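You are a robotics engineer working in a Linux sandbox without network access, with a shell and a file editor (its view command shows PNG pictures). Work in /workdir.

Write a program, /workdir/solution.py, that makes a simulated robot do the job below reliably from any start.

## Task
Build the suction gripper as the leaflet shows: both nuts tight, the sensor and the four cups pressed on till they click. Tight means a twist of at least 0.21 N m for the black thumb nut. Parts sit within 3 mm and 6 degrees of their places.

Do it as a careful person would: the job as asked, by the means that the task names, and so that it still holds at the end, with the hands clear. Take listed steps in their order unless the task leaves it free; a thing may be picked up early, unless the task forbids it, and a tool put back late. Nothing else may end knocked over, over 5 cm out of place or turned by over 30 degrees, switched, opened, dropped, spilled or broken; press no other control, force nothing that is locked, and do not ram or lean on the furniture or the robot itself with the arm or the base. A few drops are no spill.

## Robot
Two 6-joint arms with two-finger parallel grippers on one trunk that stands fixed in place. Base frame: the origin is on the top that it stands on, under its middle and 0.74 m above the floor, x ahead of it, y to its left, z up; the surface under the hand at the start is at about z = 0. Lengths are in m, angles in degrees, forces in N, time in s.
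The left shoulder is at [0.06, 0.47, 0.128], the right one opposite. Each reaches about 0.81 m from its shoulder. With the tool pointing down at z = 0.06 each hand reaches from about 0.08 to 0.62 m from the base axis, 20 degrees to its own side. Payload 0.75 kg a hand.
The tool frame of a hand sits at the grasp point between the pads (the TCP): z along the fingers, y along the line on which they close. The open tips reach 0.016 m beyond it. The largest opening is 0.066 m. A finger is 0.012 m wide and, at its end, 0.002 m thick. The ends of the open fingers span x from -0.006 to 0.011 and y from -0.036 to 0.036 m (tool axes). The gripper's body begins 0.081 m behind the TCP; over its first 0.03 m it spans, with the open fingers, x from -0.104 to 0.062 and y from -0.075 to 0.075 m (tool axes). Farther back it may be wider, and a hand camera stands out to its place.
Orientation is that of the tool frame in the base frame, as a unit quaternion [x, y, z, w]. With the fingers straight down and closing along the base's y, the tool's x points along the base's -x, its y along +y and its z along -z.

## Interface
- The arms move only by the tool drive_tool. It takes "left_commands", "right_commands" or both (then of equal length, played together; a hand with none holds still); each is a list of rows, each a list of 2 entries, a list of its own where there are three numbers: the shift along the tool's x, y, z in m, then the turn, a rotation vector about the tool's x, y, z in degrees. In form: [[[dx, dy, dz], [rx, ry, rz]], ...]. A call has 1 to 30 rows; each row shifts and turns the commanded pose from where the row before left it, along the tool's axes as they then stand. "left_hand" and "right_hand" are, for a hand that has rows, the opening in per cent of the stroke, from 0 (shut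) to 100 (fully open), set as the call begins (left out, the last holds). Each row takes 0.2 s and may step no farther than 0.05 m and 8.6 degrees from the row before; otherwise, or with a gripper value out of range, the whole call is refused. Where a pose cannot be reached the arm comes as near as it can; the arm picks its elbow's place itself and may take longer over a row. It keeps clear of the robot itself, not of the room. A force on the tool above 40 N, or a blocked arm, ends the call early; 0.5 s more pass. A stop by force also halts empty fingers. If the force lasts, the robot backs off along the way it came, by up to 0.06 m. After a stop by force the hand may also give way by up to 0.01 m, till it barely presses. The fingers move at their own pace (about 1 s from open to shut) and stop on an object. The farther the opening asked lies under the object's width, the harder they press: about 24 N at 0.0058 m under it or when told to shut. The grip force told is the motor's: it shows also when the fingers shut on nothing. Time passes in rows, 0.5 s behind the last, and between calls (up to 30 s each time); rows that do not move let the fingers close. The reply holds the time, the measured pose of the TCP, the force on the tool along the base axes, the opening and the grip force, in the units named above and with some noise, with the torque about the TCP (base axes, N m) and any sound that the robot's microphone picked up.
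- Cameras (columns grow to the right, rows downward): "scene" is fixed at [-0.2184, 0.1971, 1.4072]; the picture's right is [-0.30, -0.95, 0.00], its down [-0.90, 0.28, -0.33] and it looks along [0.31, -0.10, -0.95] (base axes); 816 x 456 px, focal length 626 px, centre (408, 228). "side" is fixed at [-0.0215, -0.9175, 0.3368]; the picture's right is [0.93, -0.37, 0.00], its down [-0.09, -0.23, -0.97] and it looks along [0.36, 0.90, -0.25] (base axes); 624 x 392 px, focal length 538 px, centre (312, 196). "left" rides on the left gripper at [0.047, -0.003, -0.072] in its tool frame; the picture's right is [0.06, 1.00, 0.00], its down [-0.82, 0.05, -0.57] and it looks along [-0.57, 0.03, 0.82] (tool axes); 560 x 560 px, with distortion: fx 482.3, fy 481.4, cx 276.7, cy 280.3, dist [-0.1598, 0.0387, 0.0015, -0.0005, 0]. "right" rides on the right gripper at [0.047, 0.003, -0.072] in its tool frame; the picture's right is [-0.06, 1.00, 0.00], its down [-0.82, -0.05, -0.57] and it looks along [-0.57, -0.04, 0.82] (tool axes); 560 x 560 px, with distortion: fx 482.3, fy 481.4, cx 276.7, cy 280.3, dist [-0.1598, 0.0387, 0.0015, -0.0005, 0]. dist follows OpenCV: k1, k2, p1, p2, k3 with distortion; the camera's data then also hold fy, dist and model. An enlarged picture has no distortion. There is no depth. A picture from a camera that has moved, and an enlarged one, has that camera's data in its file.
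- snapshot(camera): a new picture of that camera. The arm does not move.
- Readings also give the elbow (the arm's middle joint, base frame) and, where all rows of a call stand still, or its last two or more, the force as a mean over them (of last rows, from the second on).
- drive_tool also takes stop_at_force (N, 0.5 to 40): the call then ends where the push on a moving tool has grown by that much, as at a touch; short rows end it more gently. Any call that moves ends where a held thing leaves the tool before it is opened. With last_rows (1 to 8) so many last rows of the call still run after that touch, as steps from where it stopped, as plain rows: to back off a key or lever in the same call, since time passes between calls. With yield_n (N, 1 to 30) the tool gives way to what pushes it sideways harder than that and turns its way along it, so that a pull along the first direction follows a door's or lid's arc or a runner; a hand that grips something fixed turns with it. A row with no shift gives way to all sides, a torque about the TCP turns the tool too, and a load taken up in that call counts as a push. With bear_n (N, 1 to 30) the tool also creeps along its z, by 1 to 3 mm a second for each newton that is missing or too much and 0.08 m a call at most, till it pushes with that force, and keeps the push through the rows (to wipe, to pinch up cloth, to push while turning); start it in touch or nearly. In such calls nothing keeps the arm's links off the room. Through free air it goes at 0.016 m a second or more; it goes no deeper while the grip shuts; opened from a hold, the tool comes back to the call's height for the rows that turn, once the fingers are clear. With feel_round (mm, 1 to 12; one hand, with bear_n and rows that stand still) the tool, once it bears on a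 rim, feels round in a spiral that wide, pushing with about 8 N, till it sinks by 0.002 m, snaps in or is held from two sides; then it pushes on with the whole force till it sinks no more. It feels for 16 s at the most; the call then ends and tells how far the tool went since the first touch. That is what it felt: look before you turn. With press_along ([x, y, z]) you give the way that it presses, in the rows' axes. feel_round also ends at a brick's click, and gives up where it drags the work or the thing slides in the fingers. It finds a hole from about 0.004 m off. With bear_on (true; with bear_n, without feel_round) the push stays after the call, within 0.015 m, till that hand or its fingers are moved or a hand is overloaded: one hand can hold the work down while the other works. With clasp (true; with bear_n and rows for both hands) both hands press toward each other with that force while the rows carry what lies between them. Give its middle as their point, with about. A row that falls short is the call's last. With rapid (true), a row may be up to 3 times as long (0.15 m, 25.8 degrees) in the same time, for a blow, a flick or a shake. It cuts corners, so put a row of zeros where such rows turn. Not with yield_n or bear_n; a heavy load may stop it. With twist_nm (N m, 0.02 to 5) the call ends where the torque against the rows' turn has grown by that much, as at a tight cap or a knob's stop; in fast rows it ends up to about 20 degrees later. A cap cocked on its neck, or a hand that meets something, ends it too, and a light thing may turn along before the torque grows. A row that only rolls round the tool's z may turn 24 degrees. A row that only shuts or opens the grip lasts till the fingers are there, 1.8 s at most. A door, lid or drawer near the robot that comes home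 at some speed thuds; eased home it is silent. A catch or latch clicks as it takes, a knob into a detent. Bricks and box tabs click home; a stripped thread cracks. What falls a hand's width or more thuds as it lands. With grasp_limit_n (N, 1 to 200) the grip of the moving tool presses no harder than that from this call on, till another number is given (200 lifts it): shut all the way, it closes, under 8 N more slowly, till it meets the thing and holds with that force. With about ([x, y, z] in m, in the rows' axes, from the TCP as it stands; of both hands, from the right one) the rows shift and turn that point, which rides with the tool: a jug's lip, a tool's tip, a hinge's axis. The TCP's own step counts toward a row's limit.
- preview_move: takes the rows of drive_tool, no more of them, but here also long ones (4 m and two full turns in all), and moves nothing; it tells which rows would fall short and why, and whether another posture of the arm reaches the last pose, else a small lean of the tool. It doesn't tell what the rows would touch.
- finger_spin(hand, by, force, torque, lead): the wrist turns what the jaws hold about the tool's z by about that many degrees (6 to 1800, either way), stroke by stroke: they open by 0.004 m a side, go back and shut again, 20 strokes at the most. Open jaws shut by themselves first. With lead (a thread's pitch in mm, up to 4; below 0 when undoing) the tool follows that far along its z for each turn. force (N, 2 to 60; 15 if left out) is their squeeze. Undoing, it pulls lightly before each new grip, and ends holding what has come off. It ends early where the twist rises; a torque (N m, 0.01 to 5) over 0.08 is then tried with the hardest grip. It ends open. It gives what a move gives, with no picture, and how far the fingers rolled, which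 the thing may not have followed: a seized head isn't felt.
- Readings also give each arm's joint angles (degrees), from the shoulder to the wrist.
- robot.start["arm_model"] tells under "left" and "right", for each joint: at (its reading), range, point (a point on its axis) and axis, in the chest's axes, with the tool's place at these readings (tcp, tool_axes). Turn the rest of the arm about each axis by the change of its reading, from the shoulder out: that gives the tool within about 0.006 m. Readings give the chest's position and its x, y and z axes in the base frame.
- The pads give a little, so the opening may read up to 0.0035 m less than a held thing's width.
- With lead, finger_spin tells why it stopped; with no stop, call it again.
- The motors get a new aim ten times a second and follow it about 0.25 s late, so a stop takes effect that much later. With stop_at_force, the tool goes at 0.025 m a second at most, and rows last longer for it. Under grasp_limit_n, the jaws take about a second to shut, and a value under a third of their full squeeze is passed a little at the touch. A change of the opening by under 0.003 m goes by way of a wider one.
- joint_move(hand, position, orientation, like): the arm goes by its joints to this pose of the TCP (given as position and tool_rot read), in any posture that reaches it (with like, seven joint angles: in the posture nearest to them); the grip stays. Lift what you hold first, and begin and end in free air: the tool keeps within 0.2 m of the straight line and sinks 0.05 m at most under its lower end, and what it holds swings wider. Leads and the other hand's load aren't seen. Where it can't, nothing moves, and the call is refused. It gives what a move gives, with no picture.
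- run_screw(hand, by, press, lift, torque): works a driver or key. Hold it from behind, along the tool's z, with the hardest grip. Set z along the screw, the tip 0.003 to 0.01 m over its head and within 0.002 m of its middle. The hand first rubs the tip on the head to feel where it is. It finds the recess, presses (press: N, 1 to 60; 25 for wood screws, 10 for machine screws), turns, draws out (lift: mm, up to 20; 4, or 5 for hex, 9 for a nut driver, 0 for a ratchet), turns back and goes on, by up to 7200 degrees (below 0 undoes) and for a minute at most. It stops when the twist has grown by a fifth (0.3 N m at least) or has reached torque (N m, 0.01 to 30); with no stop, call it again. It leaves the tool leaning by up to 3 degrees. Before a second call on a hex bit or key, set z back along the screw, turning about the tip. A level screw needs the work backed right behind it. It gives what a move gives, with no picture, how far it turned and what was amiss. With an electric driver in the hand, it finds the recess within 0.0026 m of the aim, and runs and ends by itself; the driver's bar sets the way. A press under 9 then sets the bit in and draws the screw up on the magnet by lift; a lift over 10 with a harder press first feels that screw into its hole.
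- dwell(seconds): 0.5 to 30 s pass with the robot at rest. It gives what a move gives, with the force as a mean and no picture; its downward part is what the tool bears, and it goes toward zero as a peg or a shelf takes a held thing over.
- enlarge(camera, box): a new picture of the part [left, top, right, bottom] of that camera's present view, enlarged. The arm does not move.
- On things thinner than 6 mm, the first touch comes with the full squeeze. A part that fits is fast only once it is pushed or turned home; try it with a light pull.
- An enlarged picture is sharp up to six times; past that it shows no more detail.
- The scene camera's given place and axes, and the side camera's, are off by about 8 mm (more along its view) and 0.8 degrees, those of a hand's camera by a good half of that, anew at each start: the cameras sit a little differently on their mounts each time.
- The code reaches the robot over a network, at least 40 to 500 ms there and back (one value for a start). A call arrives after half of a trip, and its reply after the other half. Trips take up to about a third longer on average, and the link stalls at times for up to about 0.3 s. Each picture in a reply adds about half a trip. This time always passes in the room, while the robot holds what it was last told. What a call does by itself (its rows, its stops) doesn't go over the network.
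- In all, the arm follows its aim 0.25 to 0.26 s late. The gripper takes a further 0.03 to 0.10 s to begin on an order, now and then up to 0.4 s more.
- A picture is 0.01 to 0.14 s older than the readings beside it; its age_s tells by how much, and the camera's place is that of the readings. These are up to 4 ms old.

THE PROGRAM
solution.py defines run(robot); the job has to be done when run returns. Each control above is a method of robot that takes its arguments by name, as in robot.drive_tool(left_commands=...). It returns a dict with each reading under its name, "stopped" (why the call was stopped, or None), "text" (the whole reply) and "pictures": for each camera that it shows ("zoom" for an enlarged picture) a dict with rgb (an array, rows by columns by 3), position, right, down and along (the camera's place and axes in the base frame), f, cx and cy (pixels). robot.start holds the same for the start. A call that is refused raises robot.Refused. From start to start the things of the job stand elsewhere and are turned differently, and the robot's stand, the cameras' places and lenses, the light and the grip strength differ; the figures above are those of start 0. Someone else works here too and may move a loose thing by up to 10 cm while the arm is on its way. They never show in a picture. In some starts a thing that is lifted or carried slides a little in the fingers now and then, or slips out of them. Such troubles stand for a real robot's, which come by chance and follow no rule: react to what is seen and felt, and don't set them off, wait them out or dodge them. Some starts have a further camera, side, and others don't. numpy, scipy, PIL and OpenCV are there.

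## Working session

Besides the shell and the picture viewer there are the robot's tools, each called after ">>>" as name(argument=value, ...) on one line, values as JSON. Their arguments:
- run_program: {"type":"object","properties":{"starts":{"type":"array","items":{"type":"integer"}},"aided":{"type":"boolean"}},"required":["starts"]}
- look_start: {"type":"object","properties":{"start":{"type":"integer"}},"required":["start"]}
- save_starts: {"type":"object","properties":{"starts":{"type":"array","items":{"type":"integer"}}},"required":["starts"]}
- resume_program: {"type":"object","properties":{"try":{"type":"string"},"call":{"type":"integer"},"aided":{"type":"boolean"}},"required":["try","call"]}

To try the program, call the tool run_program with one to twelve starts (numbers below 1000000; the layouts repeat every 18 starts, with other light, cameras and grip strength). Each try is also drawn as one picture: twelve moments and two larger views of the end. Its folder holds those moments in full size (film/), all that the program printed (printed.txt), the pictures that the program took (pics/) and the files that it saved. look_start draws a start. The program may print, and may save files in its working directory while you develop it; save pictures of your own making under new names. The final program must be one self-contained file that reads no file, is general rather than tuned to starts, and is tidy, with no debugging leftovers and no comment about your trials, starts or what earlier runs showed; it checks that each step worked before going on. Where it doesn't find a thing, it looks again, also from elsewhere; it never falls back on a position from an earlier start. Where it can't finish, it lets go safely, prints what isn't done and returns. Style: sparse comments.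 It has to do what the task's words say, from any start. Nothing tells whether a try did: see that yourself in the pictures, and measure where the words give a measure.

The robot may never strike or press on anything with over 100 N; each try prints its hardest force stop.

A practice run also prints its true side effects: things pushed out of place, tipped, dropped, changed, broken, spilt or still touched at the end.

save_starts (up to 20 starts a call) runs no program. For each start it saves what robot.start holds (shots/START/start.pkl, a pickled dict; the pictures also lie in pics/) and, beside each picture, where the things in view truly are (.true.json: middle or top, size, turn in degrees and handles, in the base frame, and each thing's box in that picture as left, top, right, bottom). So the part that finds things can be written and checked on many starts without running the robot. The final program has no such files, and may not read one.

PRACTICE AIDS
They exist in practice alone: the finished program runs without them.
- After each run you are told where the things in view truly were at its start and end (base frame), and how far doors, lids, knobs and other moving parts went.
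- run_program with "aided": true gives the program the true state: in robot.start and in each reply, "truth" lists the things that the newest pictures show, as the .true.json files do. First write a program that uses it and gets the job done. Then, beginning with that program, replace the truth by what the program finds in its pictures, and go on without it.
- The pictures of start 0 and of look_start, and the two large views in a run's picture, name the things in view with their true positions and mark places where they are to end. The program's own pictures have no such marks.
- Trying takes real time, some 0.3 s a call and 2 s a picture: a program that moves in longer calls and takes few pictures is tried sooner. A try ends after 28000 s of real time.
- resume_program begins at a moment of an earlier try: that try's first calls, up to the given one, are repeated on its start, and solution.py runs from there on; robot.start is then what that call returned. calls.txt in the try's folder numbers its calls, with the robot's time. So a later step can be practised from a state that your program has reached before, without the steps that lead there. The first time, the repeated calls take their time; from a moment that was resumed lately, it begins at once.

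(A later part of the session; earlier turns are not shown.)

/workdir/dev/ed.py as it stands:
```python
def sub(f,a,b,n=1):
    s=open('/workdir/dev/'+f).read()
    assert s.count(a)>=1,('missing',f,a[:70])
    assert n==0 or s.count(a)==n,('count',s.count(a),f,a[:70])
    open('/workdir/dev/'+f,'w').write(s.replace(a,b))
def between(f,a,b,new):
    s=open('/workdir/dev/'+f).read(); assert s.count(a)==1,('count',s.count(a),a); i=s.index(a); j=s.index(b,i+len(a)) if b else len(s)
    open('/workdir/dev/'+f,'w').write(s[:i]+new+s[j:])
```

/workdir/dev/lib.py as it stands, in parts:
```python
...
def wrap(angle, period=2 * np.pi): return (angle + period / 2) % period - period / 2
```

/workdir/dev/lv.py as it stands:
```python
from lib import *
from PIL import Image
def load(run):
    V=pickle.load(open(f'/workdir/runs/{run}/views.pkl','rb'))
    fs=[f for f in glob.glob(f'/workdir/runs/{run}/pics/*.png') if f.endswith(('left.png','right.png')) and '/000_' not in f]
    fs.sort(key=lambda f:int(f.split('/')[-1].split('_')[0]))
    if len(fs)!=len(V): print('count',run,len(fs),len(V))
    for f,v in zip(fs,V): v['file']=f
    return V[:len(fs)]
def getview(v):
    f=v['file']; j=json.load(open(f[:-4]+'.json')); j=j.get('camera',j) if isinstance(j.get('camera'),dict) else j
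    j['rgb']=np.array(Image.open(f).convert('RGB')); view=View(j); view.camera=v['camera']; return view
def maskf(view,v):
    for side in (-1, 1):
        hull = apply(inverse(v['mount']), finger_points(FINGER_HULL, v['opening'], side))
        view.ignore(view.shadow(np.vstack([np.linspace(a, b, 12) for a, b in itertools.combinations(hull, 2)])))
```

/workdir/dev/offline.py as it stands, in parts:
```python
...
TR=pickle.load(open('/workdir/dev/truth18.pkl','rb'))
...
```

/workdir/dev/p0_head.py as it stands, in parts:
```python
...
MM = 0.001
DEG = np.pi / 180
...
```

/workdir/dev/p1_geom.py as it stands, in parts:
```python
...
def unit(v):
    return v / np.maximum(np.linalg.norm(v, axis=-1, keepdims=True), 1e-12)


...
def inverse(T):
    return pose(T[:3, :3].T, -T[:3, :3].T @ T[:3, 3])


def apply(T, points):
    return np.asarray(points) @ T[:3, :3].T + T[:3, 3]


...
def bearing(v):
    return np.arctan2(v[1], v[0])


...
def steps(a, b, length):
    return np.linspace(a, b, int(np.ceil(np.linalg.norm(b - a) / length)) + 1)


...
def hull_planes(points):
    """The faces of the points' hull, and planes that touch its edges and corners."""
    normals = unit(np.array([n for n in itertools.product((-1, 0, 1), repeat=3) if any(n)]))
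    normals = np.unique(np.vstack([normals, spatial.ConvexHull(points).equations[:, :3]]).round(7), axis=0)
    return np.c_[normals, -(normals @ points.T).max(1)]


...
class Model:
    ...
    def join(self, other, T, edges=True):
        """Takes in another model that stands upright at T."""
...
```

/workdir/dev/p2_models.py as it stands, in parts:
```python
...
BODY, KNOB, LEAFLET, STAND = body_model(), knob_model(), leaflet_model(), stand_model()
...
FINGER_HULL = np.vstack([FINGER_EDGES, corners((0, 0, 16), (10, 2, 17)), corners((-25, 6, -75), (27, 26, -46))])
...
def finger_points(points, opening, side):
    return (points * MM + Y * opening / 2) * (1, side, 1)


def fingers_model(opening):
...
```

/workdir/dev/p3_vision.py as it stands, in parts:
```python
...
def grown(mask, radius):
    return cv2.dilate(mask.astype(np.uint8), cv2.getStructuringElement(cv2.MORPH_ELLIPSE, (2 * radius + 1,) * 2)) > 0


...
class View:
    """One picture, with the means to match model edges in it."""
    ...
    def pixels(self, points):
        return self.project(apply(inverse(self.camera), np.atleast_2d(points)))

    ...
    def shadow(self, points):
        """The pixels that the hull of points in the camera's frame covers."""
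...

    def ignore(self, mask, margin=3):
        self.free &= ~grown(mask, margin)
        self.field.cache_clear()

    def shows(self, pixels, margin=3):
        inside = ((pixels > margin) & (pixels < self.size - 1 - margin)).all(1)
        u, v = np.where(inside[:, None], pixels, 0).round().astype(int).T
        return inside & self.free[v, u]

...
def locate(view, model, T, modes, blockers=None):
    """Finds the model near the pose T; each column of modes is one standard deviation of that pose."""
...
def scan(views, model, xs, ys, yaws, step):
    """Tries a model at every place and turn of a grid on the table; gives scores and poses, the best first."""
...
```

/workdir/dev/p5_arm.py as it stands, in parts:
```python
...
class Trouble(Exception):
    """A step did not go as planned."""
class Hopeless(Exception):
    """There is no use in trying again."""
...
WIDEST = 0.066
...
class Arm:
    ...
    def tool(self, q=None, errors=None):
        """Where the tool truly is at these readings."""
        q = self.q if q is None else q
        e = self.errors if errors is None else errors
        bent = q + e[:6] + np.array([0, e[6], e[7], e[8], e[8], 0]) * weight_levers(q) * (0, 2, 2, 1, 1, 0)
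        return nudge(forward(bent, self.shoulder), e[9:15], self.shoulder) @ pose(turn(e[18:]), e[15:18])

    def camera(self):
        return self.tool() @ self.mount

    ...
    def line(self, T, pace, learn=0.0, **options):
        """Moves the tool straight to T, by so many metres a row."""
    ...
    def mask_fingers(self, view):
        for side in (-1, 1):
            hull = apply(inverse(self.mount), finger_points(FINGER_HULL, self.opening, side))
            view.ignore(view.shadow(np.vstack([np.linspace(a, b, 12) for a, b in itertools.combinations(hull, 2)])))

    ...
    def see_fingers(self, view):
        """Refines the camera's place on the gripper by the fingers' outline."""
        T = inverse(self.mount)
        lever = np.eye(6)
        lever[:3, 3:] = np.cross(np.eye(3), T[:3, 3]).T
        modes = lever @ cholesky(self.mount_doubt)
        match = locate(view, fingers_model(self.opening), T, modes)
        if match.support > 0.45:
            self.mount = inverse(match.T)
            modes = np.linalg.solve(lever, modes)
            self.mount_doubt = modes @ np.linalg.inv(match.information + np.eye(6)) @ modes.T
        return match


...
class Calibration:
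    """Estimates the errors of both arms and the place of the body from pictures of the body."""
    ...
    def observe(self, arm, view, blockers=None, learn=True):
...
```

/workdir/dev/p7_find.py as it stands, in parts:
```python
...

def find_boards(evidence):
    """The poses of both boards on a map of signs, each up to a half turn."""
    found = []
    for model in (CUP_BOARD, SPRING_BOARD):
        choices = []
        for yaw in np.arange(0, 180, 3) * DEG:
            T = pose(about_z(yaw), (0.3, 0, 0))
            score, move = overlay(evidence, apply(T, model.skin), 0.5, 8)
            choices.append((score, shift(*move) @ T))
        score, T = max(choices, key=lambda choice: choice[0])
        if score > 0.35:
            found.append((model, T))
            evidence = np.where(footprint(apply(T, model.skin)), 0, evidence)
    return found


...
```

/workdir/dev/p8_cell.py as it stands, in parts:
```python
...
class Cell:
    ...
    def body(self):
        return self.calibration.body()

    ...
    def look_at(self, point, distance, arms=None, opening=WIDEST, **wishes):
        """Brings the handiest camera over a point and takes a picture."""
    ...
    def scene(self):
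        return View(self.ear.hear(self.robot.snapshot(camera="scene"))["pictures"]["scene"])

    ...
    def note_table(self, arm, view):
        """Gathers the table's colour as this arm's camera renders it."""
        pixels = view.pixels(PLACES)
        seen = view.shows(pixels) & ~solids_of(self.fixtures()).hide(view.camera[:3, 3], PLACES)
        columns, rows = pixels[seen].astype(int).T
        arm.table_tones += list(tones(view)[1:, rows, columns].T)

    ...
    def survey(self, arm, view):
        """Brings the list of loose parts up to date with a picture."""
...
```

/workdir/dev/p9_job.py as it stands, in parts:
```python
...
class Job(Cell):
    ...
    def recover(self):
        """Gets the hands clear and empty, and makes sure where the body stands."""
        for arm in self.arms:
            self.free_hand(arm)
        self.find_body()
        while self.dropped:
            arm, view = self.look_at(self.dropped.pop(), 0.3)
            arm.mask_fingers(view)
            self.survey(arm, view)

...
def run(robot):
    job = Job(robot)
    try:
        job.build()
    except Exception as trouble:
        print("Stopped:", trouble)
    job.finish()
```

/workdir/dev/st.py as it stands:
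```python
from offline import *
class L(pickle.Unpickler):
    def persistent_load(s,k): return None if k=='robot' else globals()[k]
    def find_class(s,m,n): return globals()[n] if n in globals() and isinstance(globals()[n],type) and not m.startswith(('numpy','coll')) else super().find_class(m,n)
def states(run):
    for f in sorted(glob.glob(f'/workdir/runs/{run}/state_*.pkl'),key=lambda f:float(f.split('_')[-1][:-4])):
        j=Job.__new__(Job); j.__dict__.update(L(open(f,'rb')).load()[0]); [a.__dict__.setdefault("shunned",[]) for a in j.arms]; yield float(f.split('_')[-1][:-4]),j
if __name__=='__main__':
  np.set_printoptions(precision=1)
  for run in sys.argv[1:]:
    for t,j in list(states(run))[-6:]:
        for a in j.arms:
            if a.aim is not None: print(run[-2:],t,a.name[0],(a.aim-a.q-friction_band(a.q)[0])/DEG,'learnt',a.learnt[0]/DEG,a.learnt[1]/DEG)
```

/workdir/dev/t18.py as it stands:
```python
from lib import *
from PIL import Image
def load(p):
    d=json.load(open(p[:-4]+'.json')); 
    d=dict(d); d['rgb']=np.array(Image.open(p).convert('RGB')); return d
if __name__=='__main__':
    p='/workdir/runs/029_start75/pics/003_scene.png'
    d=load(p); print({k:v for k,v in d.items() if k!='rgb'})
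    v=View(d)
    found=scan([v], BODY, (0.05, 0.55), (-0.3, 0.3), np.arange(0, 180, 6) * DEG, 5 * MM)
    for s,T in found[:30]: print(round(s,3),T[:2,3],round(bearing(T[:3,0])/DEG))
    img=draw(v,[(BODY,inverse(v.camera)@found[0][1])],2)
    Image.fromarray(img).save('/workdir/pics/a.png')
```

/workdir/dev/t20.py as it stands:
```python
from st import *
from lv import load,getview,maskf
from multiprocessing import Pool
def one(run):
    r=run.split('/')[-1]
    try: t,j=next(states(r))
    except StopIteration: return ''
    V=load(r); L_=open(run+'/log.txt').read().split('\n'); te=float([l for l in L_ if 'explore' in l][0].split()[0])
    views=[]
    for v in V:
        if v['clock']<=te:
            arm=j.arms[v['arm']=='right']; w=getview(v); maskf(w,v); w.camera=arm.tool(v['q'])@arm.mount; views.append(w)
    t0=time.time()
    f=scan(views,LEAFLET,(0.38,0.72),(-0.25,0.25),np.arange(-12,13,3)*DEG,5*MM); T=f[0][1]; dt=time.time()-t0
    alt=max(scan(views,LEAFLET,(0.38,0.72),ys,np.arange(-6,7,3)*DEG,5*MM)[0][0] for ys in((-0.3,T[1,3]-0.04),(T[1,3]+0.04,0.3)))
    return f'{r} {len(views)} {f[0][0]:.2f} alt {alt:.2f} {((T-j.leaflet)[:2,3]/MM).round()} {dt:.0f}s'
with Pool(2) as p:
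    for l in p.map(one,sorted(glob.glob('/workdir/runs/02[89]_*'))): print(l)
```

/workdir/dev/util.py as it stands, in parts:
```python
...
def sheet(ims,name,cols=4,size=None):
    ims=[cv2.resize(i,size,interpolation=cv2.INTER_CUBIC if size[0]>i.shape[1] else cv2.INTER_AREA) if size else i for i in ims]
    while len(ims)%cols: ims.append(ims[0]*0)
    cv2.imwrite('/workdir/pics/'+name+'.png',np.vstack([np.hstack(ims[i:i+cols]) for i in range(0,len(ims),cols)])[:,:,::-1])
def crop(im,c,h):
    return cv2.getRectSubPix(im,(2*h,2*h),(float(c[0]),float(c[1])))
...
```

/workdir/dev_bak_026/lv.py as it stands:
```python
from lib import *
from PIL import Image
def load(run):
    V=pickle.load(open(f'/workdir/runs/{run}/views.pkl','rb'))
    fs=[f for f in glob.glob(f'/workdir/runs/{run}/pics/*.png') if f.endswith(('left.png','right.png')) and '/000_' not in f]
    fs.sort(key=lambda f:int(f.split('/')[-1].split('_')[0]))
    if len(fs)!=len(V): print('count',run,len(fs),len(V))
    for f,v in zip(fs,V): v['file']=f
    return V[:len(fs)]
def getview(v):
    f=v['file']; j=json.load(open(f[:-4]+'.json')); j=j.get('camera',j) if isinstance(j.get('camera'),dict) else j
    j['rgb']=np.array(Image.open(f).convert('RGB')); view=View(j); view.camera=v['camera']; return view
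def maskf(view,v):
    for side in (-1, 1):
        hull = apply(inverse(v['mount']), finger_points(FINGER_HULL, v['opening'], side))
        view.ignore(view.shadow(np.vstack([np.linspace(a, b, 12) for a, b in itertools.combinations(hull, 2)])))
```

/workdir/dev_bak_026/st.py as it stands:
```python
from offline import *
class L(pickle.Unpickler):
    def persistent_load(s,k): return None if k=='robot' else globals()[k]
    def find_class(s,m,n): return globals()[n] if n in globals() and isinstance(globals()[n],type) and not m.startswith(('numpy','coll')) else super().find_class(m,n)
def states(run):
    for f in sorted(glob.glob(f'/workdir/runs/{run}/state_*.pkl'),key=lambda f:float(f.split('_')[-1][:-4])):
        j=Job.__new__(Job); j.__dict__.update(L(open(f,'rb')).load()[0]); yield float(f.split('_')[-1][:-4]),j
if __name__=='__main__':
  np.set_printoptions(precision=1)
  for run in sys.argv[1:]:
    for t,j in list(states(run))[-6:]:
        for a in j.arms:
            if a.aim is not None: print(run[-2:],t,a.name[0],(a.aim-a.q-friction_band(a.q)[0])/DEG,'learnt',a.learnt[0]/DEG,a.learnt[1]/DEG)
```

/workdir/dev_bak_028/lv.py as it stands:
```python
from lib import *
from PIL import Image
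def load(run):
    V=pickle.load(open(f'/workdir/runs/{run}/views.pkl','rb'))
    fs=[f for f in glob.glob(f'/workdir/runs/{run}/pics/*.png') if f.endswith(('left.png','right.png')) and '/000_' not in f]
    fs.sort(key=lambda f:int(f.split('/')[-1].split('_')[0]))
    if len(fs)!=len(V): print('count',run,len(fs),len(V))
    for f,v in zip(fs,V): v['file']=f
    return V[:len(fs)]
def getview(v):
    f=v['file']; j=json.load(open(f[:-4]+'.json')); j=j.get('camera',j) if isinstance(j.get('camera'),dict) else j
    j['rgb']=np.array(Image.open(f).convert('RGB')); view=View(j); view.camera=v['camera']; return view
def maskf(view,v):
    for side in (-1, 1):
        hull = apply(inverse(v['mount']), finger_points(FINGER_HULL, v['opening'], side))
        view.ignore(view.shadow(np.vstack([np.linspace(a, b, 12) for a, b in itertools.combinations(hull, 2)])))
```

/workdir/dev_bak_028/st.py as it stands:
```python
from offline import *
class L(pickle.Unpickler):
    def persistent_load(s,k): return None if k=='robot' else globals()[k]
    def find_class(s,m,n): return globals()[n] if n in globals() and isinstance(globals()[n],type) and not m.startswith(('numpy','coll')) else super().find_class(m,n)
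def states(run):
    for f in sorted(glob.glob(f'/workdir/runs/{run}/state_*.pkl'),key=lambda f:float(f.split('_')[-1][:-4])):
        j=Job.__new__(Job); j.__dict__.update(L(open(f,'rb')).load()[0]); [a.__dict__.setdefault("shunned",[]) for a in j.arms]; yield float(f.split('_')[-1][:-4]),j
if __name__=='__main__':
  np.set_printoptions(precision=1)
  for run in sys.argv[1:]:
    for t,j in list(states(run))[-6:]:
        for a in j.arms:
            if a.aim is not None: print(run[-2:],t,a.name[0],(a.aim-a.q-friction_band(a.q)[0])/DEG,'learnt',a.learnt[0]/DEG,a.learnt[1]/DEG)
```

View /workdir/pics/a.png

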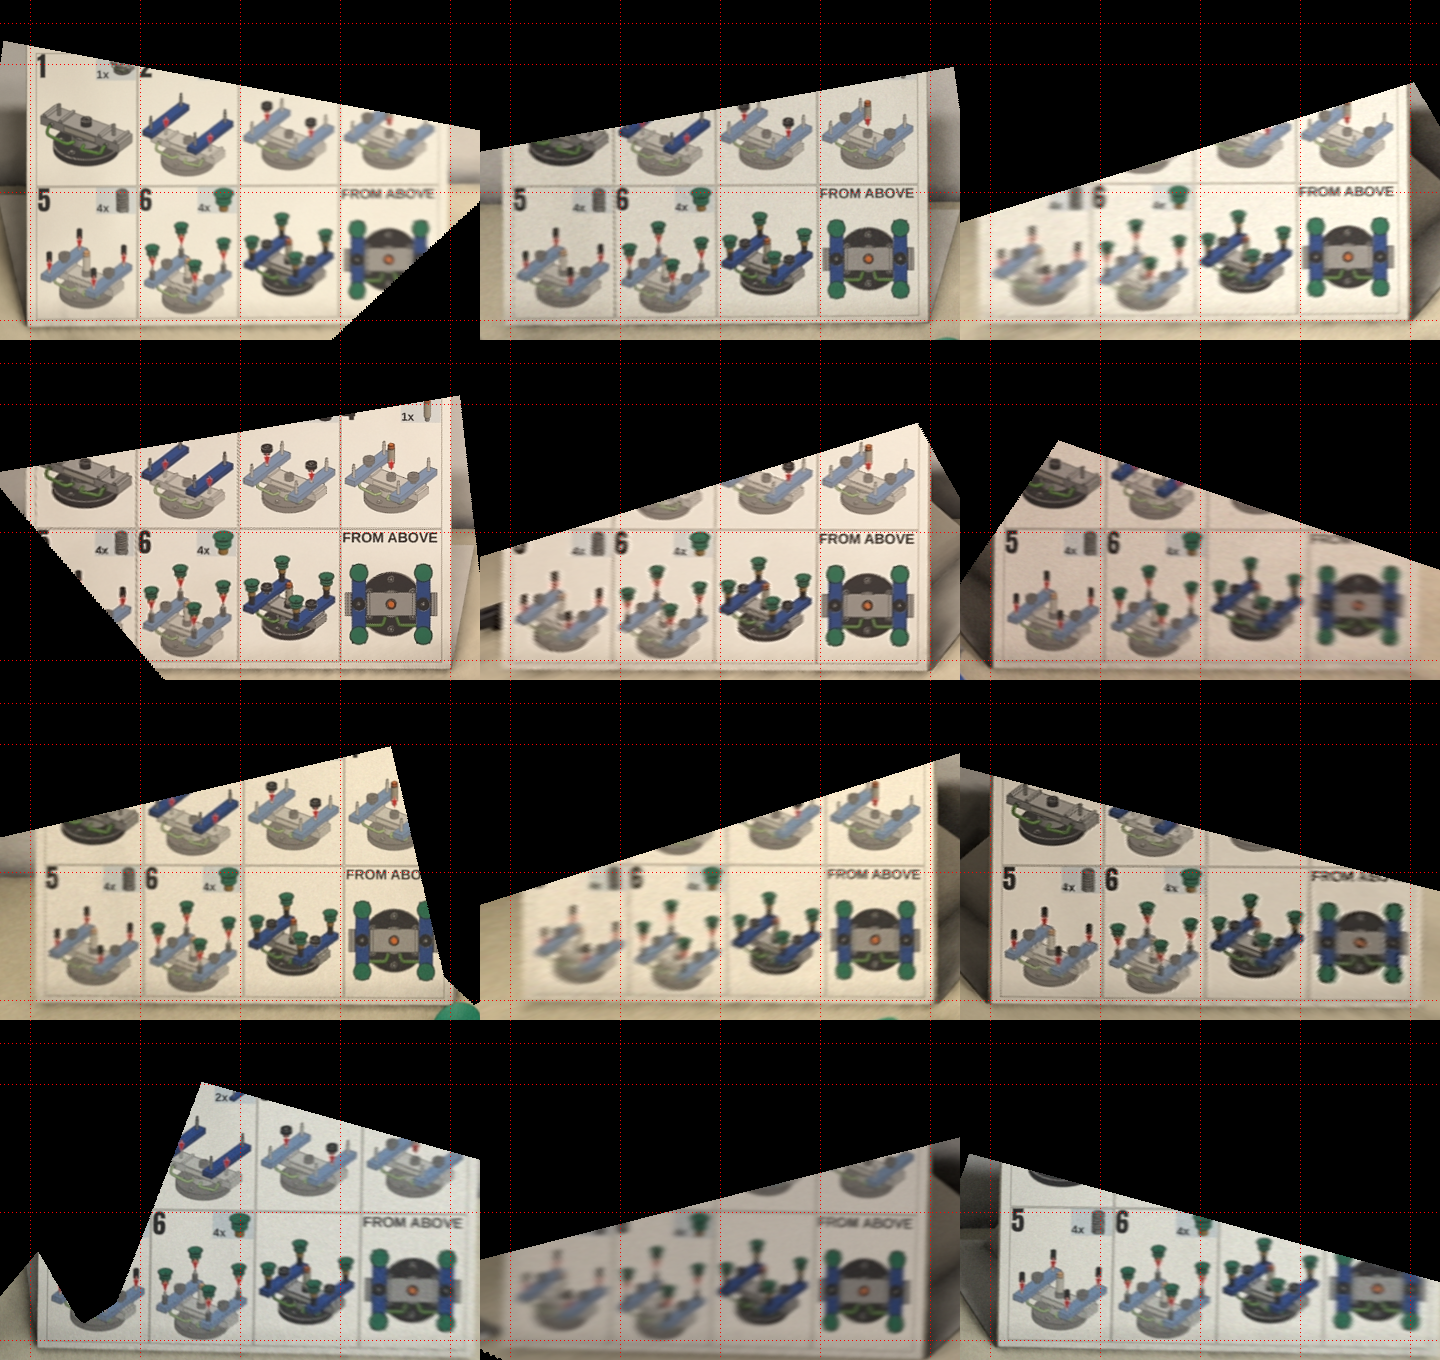

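```bash
cd /workdir/dev; cat ed.py; python3 - <<'E'
from ed import *
between('p2_models.py','    foot, top, heel = np.array([(-91','    for p in np.vstack([-heel','''    foot, top, heel = np.array([(-95, 0, 1), (58, 0, 265), (96.5, 0, 0)])
    half, slope = 210 * Y, unit(top - foot)
    m.solids.planes.append(hull_planes(np.array([p + half * side for p in (foot, top, heel) for side in (-1, 1)]) * MM))
    for height in (0, 142, 276, 301):
        m.line(foot + height * slope - half, foot + height * slope + half)
    for y, height in ((-210, 301), (-102, 276), (0, 276), (102, 276), (210, 301)):
        m.line(foot + y * Y, foot + height * slope + y * Y)
''')
E
sed -n '/^def leaflet_model/,/return m/p' p2_models.py
```

```text
def sub(f,a,b,n=1):
    s=open('/workdir/dev/'+f).read()
    assert s.count(a)>=1,('missing',f,a[:70])
    assert n==0 or s.count(a)==n,('count',s.count(a),f,a[:70])
    open('/workdir/dev/'+f,'w').write(s.replace(a,b))
def between(f,a,b,new):
    s=open('/workdir/dev/'+f).read(); assert s.count(a)==1,('count',s.count(a),a); i=s.index(a); j=s.index(b,i+len(a)) if b else len(s)
    open('/workdir/dev/'+f,'w').write(s[:i]+new+s[j:])
def leaflet_model():
    """The leaflet on its easel, facing -x, with the frames round its pictures."""
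    m = Model(5, 14)
    foot, top, heel = np.array([(-95, 0, 1), (58, 0, 265), (96.5, 0, 0)])
    half, slope = 210 * Y, unit(top - foot)
    m.solids.planes.append(hull_planes(np.array([p + half * side for p in (foot, top, heel) for side in (-1, 1)]) * MM))
    for height in (0, 142, 276, 301):
        m.line(foot + height * slope - half, foot + height * slope + half)
    for y, height in ((-210, 301), (-102, 276), (0, 276), (102, 276), (210, 301)):
        m.line(foot + y * Y, foot + height * slope + y * Y)
    for p in np.vstack([-heel, steps(foot, top, m.grain), steps(heel, top, 2 * m.grain)]):
        m.cover(steps(p - half, p + half, m.grain))
    return m
```

```bash
cd /workdir/dev; python3 - <<'E'
from ed import *
sub('p2_models.py','np.vstack([-heel, steps(foot, top, m.grain)','np.vstack([steps(foot, top, m.grain)')
E
cat > t23.py <<'E'
from st import *
from t18 import load
from multiprocessing import Pool
LT={}
for n in range(18):
    t=[t for t in TR[n] if t['name']=='leaflet']
    if t: LT[n]=t[0]['centre'][:2]
LT.update({5:(.545,.071),10:(.593,.018),11:(.609,-.009),13:(.616,.026),17:(.564,-.025)})
def one(run):
    r=run.split('/')[-1]; n=int(r.split('start')[1])
    fs=sorted(glob.glob(run+'/pics/*_scene.png'))
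    if len(fs)<2: return
    v=View(load(fs[1]))
    f=scan([v],LEAFLET,(0.38,0.72),(-0.25,0.25),np.arange(-12,13,2)*DEG,5*MM); T=f[0][1]
    alt=max(scan([v],LEAFLET,(0.38,0.72),ys,np.arange(-6,7,3)*DEG,5*MM)[0][0] for ys in((-0.4,T[1,3]-0.04),(T[1,3]+0.04,0.4)))
    g=scan([v], BODY, (0.05, 0.55), (-0.3, 0.3), np.arange(0, 180, 6) * DEG, 5 * MM); B=g[0][1]
    b=[t for t in TR[n%18] if t['name']=='gripper body'][0]
    other=max(sc for sc,U in g if np.linalg.norm(U[:3,3]-B[:3,3])>0.03 or abs(wrap(bearing(U[:3,0])-bearing(B[:3,0]),np.pi))>0.4)
    return f'{n} L {f[0][0]:.2f}/{alt:.2f} {((T[:2,3]-LT[n%18])/MM).round()} B {g[0][0]:.2f}/{other:.2f} {((B[:2,3]-b["centre"][:2])/MM).round()}'
runs={int(r.split('start')[1]):r for r in sorted(glob.glob('/workdir/runs/0[12]*_start*'))}
with Pool(2) as p:
    out=[l for l in p.map(one,[runs[k] for k in sorted(runs)]) if l]
for i in range(0,len(out),2): print('   |   '.join(out[i:i+2]))
E
time python3 t23.py; python3 t20.py | awk '{printf "%s ; ", $0} NR%3==0 {print ""}'
```

```text
8 L 0.42/0.29 [-33. -13.] B 0.50/0.17 [-33.  -9.]   |   9 L 0.24/0.17 [6. 0.] B 0.41/0.19 [1. 5.]
11 L 0.41/0.30 [ -4. -16.] B 0.41/0.20 [-10. -21.]   |   12 L 0.39/0.28 [-4.  0.] B 0.47/0.20 [-4. -3.]
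18 L 0.39/0.25 [24. 17.] B 0.44/0.20 [19. 18.]   |   19 L 0.40/0.30 [-14.  -5.] B 0.47/0.19 [-14.  -4.]
20 L 0.27/0.18 [ 3. -7.] B 0.40/0.17 [ 7. -2.]   |   21 L 0.39/0.27 [ 6. -8.] B 0.45/0.19 [  3. -10.]
22 L 0.33/0.22 [ 2. -3.] B 0.42/0.17 [ 2. -3.]   |   23 L 0.30/0.18 [ 0. 14.] B 0.42/0.17 [ 0. 15.]
24 L 0.40/0.31 [-9.  0.] B 0.44/0.17 [-7.  4.]   |   25 L 0.38/0.26 [13.  1.] B 0.43/0.18 [18. -1.]
26 L 0.38/0.28 [27.  7.] B 0.45/0.18 [22. 11.]   |   27 L 0.31/0.23 [16. 25.] B 0.41/0.18 [16. 20.]
28 L 0.41/0.29 [-13.  -8.] B 0.45/0.20 [-12. -10.]   |   29 L 0.43/0.33 [-9.  9.] B 0.44/0.17 [-10.   9.]
30 L 0.29/0.26 [-24.   0.] B 0.44/0.21 [-14.  -3.]   |   31 L 0.45/0.29 [-1. 14.] B 0.49/0.19 [-1. 10.]
32 L 0.39/0.28 [16. -5.] B 0.42/0.19 [17. -6.]   |   33 L 0.44/0.30 [-12.   4.] B 0.43/0.20 [-5.  6.]
34 L 0.39/0.26 [-9. 10.] B 0.34/0.23 [-8. 13.]   |   35 L 0.28/0.18 [-9.  0.] B 0.39/0.20 [-5.  1.]
37 L 0.42/0.31 [-19.  10.] B 0.48/0.20 [-14.  11.]   |   38 L 0.31/0.21 [8. 3.] B 0.37/0.17 [7. 3.]
39 L 0.32/0.25 [-4.  2.] B 0.40/0.20 [-2.  5.]   |   40 L 0.31/0.24 [ -3. -18.] B 0.45/0.17 [  2. -18.]
41 L 0.32/0.27 [-10.  -6.] B 0.48/0.19 [ 0. -5.]   |   43 L 0.40/0.28 [-2. 11.] B 0.42/0.16 [-2. 14.]
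45 L 0.28/0.18 [-14. -20.] B 0.40/0.19 [-14. -15.]   |   46 L 0.36/0.26 [12. 27.] B 0.44/0.20 [ 8. 20.]
47 L 0.32/0.27 [ 1. -1.] B 0.51/0.20 [0. 4.]   |   49 L 0.34/0.23 [ 14. -16.] B 0.43/0.16 [ 19. -15.]
52 L 0.40/0.28 [ -4. -10.] B 0.45/0.19 [-3. -7.]   |   53 L 0.36/0.27 [16. 10.] B 0.44/0.20 [10. 16.]
54 L 0.38/0.27 [ 9. -8.] B 0.32/0.17 [  4. -12.]   |   55 L 0.36/0.26 [-19.  10.] B 0.43/0.18 [-19.  11.]
56 L 0.41/0.31 [ 13. -12.] B 0.47/0.19 [ 12. -12.]   |   57 L 0.28/0.26 [11. -8.] B 0.43/0.22 [  8. -10.]
58 L 0.26/0.18 [ 2. 17.] B 0.42/0.18 [-3. 17.]   |   59 L 0.45/0.31 [-10.   4.] B 0.51/0.19 [-5.  0.]
60 L 0.25/0.18 [ -9. -15.] B 0.43/0.19 [ -7. -16.]   |   61 L 0.41/0.27 [18. 11.] B 0.43/0.19 [13.  9.]
62 L 0.44/0.33 [ 7. 12.] B 0.44/0.18 [ 7. 16.]   |   63 L 0.28/0.18 [11.  0.] B 0.45/0.20 [6. 0.]
64 L 0.35/0.25 [  2. -28.] B 0.45/0.18 [  3. -25.]   |   65 L 0.40/0.29 [-14.  -6.] B 0.45/0.16 [-15.  -1.]
66 L 0.25/0.18 [ 36. -10.] B 0.43/0.18 [26. -8.]   |   67 L 0.32/0.22 [-16. -11.] B 0.42/0.18 [-16. -10.]
68 L 0.45/0.30 [-19.   5.] B 0.48/0.19 [-18.   4.]   |   69 L 0.39/0.28 [3. 9.] B 0.45/0.18 [ 0. 11.]
70 L 0.47/0.33 [-4. 10.] B 0.49/0.17 [-3. 13.]   |   71 L 0.22/0.20 [11. 75.] B 0.44/0.18 [15.  6.]
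72 L 0.41/0.28 [  4. -13.] B 0.47/0.20 [  4. -12.]   |   73 L 0.35/0.26 [16. 10.] B 0.42/0.20 [ 6. 11.]
74 L 0.37/0.28 [8. 3.] B 0.36/0.17 [ 2. -2.]   |   75 L 0.29/0.30 [16. 17.] B 0.22/0.19 [93. 30.]
76 L 0.31/0.23 [-18. -13.] B 0.45/0.18 [-18. -13.]   |   77 L 0.30/0.26 [-5. 14.] B 0.48/0.20 [ 0. 15.]
028_start54 6 0.22 alt 0.17 [-4. -2.] 2s ; 028_start55 6 0.18 alt 0.14 [-1.  7.] 2s ; 028_start56 6 0.17 alt 0.15 [-1.  5.] 2s ; 
028_start57 6 0.20 alt 0.17 [ 0. -0.] 2s ; 028_start58 6 0.19 alt 0.15 [-3. -2.] 2s ; 028_start59 6 0.22 alt 0.18 [-2. -1.] 2s ; 
028_start60 6 0.21 alt 0.17 [-2. -0.] 1s ; 028_start61 6 0.21 alt 0.18 [-5. -3.] 2s ; 028_start62 6 0.17 alt 0.14 [-4. -6.] 1s ; 
028_start63 6 0.16 alt 0.11 [-4. -1.] 1s ; 028_start64 6 0.21 alt 0.18 [-2. -3.] 2s ; 028_start65 6 0.09 alt 0.08 [-4. -2.] 2s ; 
029_start66 6 0.09 alt 0.09 [-4. -4.] 2s ; 029_start67 6 0.21 alt 0.17 [-7. -5.] 2s ; 029_start68 6 0.21 alt 0.16 [-1. -3.] 2s ; 
029_start69 6 0.09 alt 0.07 [-0.  6.] 1s ; 029_start70 6 0.15 alt 0.12 [-3.  7.] 2s ; 029_start71 6 0.19 alt 0.15 [   0. -113.] 1s ; 
029_start72 6 0.19 alt 0.17 [ 0. -1.] 1s ; 029_start73 6 0.16 alt 0.13 [-4. -3.] 1s ; 029_start74 6 0.17 alt 0.14 [-5.  3.] 1s ; 
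 ; 029_start76 6 0.20 alt 0.16 [-1.  2.] 1s ; 029_start77 6 0.20 alt 0.16 [-5. -2.] 1s ; 
real	3m18.072s
user	6m5.775s
sys	0m13.783s
```

```bash
cd /workdir/dev; python3 - <<'E'
from ed import *
between('p8_cell.py','        wrong = []\n','    def note_table','''        view = self.scene()
        self.leaflet = find_leaflet([view])
        for arm, y in zip(self.arms * 3, (0, 0, 0.13, -0.13, 0, 0)):
            seen = scan([view], BODY, (0.05, 0.55), (-0.3, 0.3), np.arange(0, 180, 6) * DEG, 5 * MM)[0][1]
            self.calibration = Calibration(self.arms, np.r_[seen[:2, 3], bearing(seen[:3, 0])])
            try:
                views = sum(map(self.calibrate, self.arms), [])
                break
            except Trouble:
                _, view = self.look_at(np.array([0.26, y, 0.1]), 0.32, [arm])
        else:
            raise Hopeless("the body is not to be found")
        for arm, q, view in views:
            view.camera = arm.tool(q) @ arm.mount
        self.leaflet = find_leaflet([view for *_, view in views])

    def calibrate(self, arm):
        """Gives three pictures of the body from several sides and one of the leaflet, with the arm's readings."""
        views = []
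        for swing, tilt, opening in ((0, 0, WIDEST), (45, 25, 0.035), (-50, 0, WIDEST), (20, 15, 0.035), (-25, 25, WIDEST)):
            top = self.body()[:3, 3] + 0.1 * Z
            _, view = self.look_at(top, 0.21, [arm], opening, tilt=tilt * DEG,
                                   azimuth=bearing(top - arm.shoulder) + swing * DEG)
            arm.see_fingers(view)
            if self.calibration.observe(arm, view).good:
                self.note_table(arm, view)
                views.append((arm, arm.q, view))
            if len(views) == 3:
                end = np.array([self.leaflet[0, 3] - 0.08, 0.15 * arm.side, 0.07])
                _, view = self.look_at(end, 0.38, [arm], azimuth=-20 * DEG * arm.side, tilt=15 * DEG)
                return views + [(arm, arm.q, view)]
        raise Trouble("the body is not where it seemed to be")

''')
E
grep -n "mask_fingers\|\.view()" p*.py
```

```text
p5_arm.py:289:    def mask_fingers(self, view):
p8_cell.py:112:        return arm, arm.view()
p8_cell.py:175:            arm.mask_fingers(view)
p8_cell.py:253:            arm.mask_fingers(view)
p9_job.py:131:        view = arm.view()
p9_job.py:132:        arm.mask_fingers(view)
p9_job.py:154:        self.check_hold(arm, arm.view())
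p9_job.py:178:        arm.see_held(arm.view())
p9_job.py:198:        view = arm.view()
p9_job.py:200:        arm.mask_fingers(view)
p9_job.py:289:        view = arm.view()
p9_job.py:290:        arm.mask_fingers(view)
p9_job.py:315:            arm.mask_fingers(view)
p9_job.py:331:        view = arm.view()
p9_job.py:332:        arm.mask_fingers(view)
p9_job.py:411:            arm.mask_fingers(view)
p9_job.py:434:            arm.mask_fingers(view)
```

```bash
cd /workdir/dev; python3 - <<'E'
from ed import *
# look_at gives a masked view; the fingers' fit lifts the mask for itself
sub('p8_cell.py','''        return arm, arm.view()
''','''        return arm, arm.mask_fingers(arm.view())
''')
sub('p8_cell.py','''            arm.mask_fingers(view)
''','',2)
sub('p9_job.py','''        view = arm.view()
        arm.mask_fingers(view)
''','''        view = arm.mask_fingers(arm.view())
''',3)
sub('p9_job.py','''            arm.mask_fingers(view)
''','',3)
sub('p9_job.py','''            arm, view = self.look_at(self.dropped.pop(), 0.3)
            self.survey(arm, view)
''','''            self.survey(*self.look_at(self.dropped.pop(), 0.3))
''')
sub('p5_arm.py','''    def mask_fingers(self, view):
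        for side in (-1, 1):
            hull = apply(inverse(self.mount), finger_points(FINGER_HULL, self.opening, side))
            view.ignore(view.shadow(np.vstack([np.linspace(a, b, 12) for a, b in itertools.combinations(hull, 2)])))
''','''    def mask_fingers(self, view):
        mask = False
        for side in (-1, 1):
            hull = apply(inverse(self.mount), finger_points(FINGER_HULL, self.opening, side))
            mask |= view.shadow(np.vstack([np.linspace(a, b, 12) for a, b in itertools.combinations(hull, 2)]))
        view.ignore(grown(mask, 3))
        return view
''')
sub('p5_arm.py','''        match = locate(view, fingers_model(self.opening), T, modes)
''','''        view.ignore(False)
        match = locate(view, fingers_model(self.opening), T, modes)
''')
sub('p5_arm.py','''np.eye(6)) @ modes.T
        return match
''','''np.eye(6)) @ modes.T
        self.mask_fingers(view)
''')
sub('p3_vision.py','''    def ignore(self, mask, margin=3):
        self.free &= ~grown(mask, margin)
''','''    def ignore(self, mask):
        self.free[:] = np.logical_not(mask)
''')
sub('p7_find.py','''def find_boards(evidence):''','''def find_leaflet(views):
    return scan(views, LEAFLET, (0.38, 0.72), (-0.25, 0.25), np.arange(-12, 13, 2) * DEG, 4 * MM)[0][1]


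def find_boards(evidence):''')
sub('lv.py','''    for side in (-1, 1):
        hull = apply(inverse(v['mount']), finger_points(FINGER_HULL, v['opening'], side))
        view.ignore(view.shadow(np.vstack([np.linspace(a, b, 12) for a, b in itertools.combinations(hull, 2)])))''','''    a=Arm.__new__(Arm); a.mount=v['mount']; a.opening=v['opening']; a.mask_fingers(view)''')
E
grep -n "ignore(\|mask_fingers" p*.py; cd ../runs; f() { awk -v a=$2 -v b=$3 '$1+0>=a && $1+0<=b' 029_start$1/log.txt | grep -v "observe\|stroke\|settle\|  plan\|^ *[0-9.]* *r " | cut -c1-230 | head -$4; }; t=$(grep DROP 029_start74/log.txt | tail -1 | awk '{print $1}'); grep DROP 029_start74/log.txt; f 74 1500 9999 900 | grep "= plan\|!!\|=====\|= inspect\|heard\|held" | tail -n 62 | cut -c1-215
```

```text
p3_vision.py:56:    def ignore(self, mask):
p5_arm.py:289:    def mask_fingers(self, view):
p5_arm.py:294:        view.ignore(grown(mask, 3))
p5_arm.py:330:        view.ignore(False)
p5_arm.py:336:        self.mask_fingers(view)
p8_cell.py:112:        return arm, arm.mask_fingers(arm.view())
p9_job.py:131:        view = arm.mask_fingers(arm.view())
p9_job.py:199:        arm.mask_fingers(view)
p9_job.py:288:        view = arm.mask_fingers(arm.view())
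p9_job.py:328:        view = arm.mask_fingers(arm.view())
 488.1    DROP thumb nut 106 [287.7 344.1 149.8]
1658.4    DROP spring 108 [158.2 146.5 134.5]
2330.9    = plan (spring@[225. 172.  13.] lean 1, <left grip -30 cost 0.2 tilt 31 at [235. 172.  26.] lean 1 way 1.0>, None) 2s
2348.7    held 13.7 [ 1.5  0.1 -0.2  0.   1.   0.1]
2384.0   ===== seat:spring[70. 68.] call 920
2483.4     = inspect True 4s
2483.4    = plan (spring@[356. 394.   6.] lean 89, <left grip 60 cost 0.5 tilt 29 at [360. 408.  15.] lean 89 way 1.0>, <left grip 60 cost 0.9 tilt 60 at [450. 441.  29.] lean 0 way 1.0>) 7s
2512.2    = inspect True 5s
2512.2    = plan (spring@[358. 399.  15.] lean 2, <left grip -30 cost 0.1 tilt 32 at [368. 399.  28.] lean 2 way 1.0>, None) 3s
2534.6      !! grasp Trouble('the fingers did not close on it') ['grasp:1896']
2545.3    = plan (spring@[358. 399.  15.] lean 2, <left grip -30 cost 0.3 tilt 30 at [363. 408.  28.] lean 2 way 1.0>, None) 2s
2571.9    = inspect True 7s
2571.9    = plan (spring@[357. 394.  14.] lean 0, <left grip -30 cost 0.4 tilt 30 at [360. 403.  27.] lean 0 way 1.0>, None) 3s
2602.7      !! grasp Trouble('the fingers did not close on it') ['grasp:1896']
2615.7    = plan (spring@[357. 394.  14.] lean 0, <left grip -30 cost 0.8 tilt 30 at [359. 384.  27.] lean 0 way 1.0>, None) 12s
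2655.4    = inspect True 8s
2655.4    = plan (spring@[358. 390.  14.] lean 0, <left grip -30 cost 0.7 tilt 30 at [358. 380.  28.] lean 0 way 1.0>, None) 3s
2664.8    = plan (spring@[356. 384.   9.] lean 89, <left grip 50 cost 1.6 tilt 41 at [360. 400.  15.] lean 91 way 1.0>, <left grip 50 cost 0.6 tilt 50 at [450. 443.  30.] lean 0 way 1.0>) 12s
2689.2    = inspect True 5s
2689.2    = plan (spring@[357. 390.   6.] lean 89, <left grip 50 cost 1.8 tilt 39 at [361. 406.  13.] lean 89 way 1.0>, <left grip 50 cost 0.6 tilt 50 at [450. 443.  30.] lean 0 way 1.0>) 11s
2706.7    = plan (spring@[358. 390.  14.] lean 0, <left grip -30 cost 0.6 tilt 30 at [361. 381.  28.] lean 0 way 1.0>, None) 13s
2745.3    = inspect True 8s
2745.3    = plan (spring@[358. 394.  14.] lean 1, <left grip -30 cost 0.9 tilt 29 at [356. 384.  28.] lean 1 way 1.0>, None) 3s
2753.9    = plan (spring@[354. 380.  14.] lean 1, <left grip -30 cost 1.2 tilt 31 at [352. 370.  28.] lean 1 way 1.0>, None) 5s
2770.9    = inspect True 4s
2770.9    = plan (spring@[357. 388.  14.] lean 0, <left grip -30 cost 0.7 tilt 30 at [359. 378.  28.] lean 0 way 1.0>, None) 3s
2784.2    = plan (spring@[357. 388.  14.] lean 0, <left grip -30 cost 0.7 tilt 30 at [359. 378.  28.] lean 0 way 1.0>, None) 4s
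2800.4    = inspect True 5s
2800.4    = plan (spring@[356. 382.  15.] lean 0, <left grip -30 cost 0.9 tilt 30 at [355. 372.  29.] lean 0 way 1.0>, None) 2s
2816.0    = plan (spring@[356. 382.  15.] lean 0, <left grip -30 cost 0.9 tilt 30 at [355. 372.  29.] lean 0 way 1.0>, None) 3s
2832.1    = inspect True 5s
2832.1    = plan (spring@[357. 389.  15.] lean 1, <left grip -30 cost 0.8 tilt 30 at [357. 379.  28.] lean 1 way 1.0>, None) 3s
2848.8    = plan (spring@[357. 389.  15.] lean 1, <left grip -30 cost 0.8 tilt 30 at [357. 379.  28.] lean 1 way 1.0>, None) 3s
2864.3    = inspect True 4s
2864.3    = plan (spring@[354. 380.  14.] lean 1, <left grip -30 cost 1.2 tilt 31 at [353. 369.  28.] lean 1 way 1.0>, None) 3s
2879.7    = plan (spring@[354. 380.  14.] lean 1, <left grip -30 cost 1.2 tilt 31 at [353. 369.  28.] lean 1 way 1.0>, None) 3s
2916.9    = inspect True 9s
2916.9    = plan (spring@[355. 385.   7.] lean 90, <left grip 50 cost 1.7 tilt 40 at [360. 401.  14.] lean 90 way 1.0>, <left grip 50 cost 0.6 tilt 50 at [450. 443.  30.] lean 0 way 1.0>) 12s
2935.4    = plan (spring@[358. 391.  14.] lean 2, <left grip -30 cost 0.8 tilt 30 at [360. 381.  28.] lean 2 way 1.0>, None) 4s
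2964.1    = inspect True 8s
2964.1    = plan (spring@[359. 394.  14.] lean 1, <left grip -30 cost 0.9 tilt 29 at [357. 384.  28.] lean 1 way 1.0>, None) 2s
2972.8    !! fetch Trouble('could not get hold of one') ['fetch:1847']
2986.4    = plan (spring@[359. 394.  14.] lean 1, <left grip -30 cost 1.6 tilt 31 at [358. 404.  28.] lean 1 way 1.0>, None) 6s
3020.7    = inspect True 10s
3020.7    = plan (spring@[358. 392.  14.] lean 1, <left grip -20 cost 1.0 tilt 20 at [357. 400.  29.] lean 1 way 1.0>, None) 3s
3048.9      !! grasp Trouble('the fingers did not close on it') ['grasp:1896']
3063.7    = plan (spring@[358. 392.  14.] lean 1, <left grip -30 cost 1.6 tilt 31 at [361. 382.  28.] lean 1 way 1.0>, None) 5s
3097.4    = inspect True 8s
3097.4    = plan (spring@[357. 392.  14.] lean 1, <left grip -30 cost 1.1 tilt 31 at [361. 383.  28.] lean 1 way 1.0>, None) 3s
3107.9    = plan (spring@[357. 392.  14.] lean 1, <left grip -30 cost 1.1 tilt 31 at [361. 383.  28.] lean 1 way 1.0>, None) 3s
3135.6    = inspect True 8s
3135.6    = plan (spring@[357. 392.  15.] lean 1, <left grip -30 cost 1.3 tilt 29 at [361. 383.  28.] lean 1 way 0.9>, None) 4s
3146.3    = plan (spring@[357. 392.  15.] lean 1, <left grip -30 cost 1.3 tilt 29 at [361. 383.  28.] lean 1 way 0.9>, None) 15s
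3185.6    = inspect True 9s
3185.6    = plan (spring@[358. 394.  15.] lean 0, <left grip -30 cost 1.1 tilt 30 at [363. 386.  28.] lean 0 way 1.0>, None) 3s
3195.7    = plan (spring@[356. 385.   8.] lean 90, <left grip 50 cost 1.6 tilt 40 at [359. 401.  15.] lean 90 way 1.0>, <left grip 50 cost 0.6 tilt 50 at [450. 443.  30.] lean 0 way 1.0>) 13s
3220.1    = inspect True 3s
3220.1    = plan (spring@[354. 382.  13.] lean 1, <left grip -30 cost 2.0 tilt 31 at [359. 373.  27.] lean 1 way 1.0>, None) 3s
3231.7    = plan (spring@[354. 382.  13.] lean 1, <left grip -30 cost 2.0 tilt 31 at [359. 373.  27.] lean 1 way 1.0>, None) 5s
3248.9    = inspect True 4s
3248.9    = plan (spring@[356. 389.   8.] lean 90, <left grip 50 cost 2.0 tilt 40 at [360. 405.  15.] lean 90 way 1.0>, <left grip 50 cost 0.6 tilt 50 at [450. 443.  30.] lean 0 way 1.0>) 11s
3277.3    held 13.0 [-5.8  0.3 -4.3 -0.4  5.9  0.5]
3295.1    = plan (spring@[450. 450.  14.] lean 0, <left grip -30 cost 0.3 tilt 30 at [457. 443.  28.] lean 0 way 1.0>, None) 3s
3304.5      !! look_at Hopeless('CAP') ['view:2268', 'view:969', 'f:2274']
```

```bash
cd /workdir/dev; cat > t24.py <<'E'
from st import *
from lv import load,getview,maskf
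r,t0,t1=sys.argv[1],float(sys.argv[2]),float(sys.argv[3]); P=np.array(eval(sys.argv[4])); half=float(sys.argv[5]); ims=[]
for v in load(r):
    if t0<=v['clock']<=t1:
        w=getview(v); u=w.pixels(P)[0]
        if w.shows(u[None])[0]:
            d=np.linalg.norm(P-w.camera[:3,3]); im=cv2.resize(crop(w.rgb,u,int(half*480/d)),(200,200),interpolation=cv2.INTER_CUBIC)
            e=w.camera[:3,3]-P
            cv2.putText(im,f"{v['clock']} d{d:.2f} el{np.arcsin(e[2]/d)/DEG:.0f} az{bearing(e)/DEG:.0f}",(2,12),0,0.4,(255,0,0),1); ims.append(im)
sheet(ims[:40],'a',8)
E
python3 t24.py 029_start74 2380 3300 "(0.36,0.398,0.007)" 0.04
```

```text
(no output)
```

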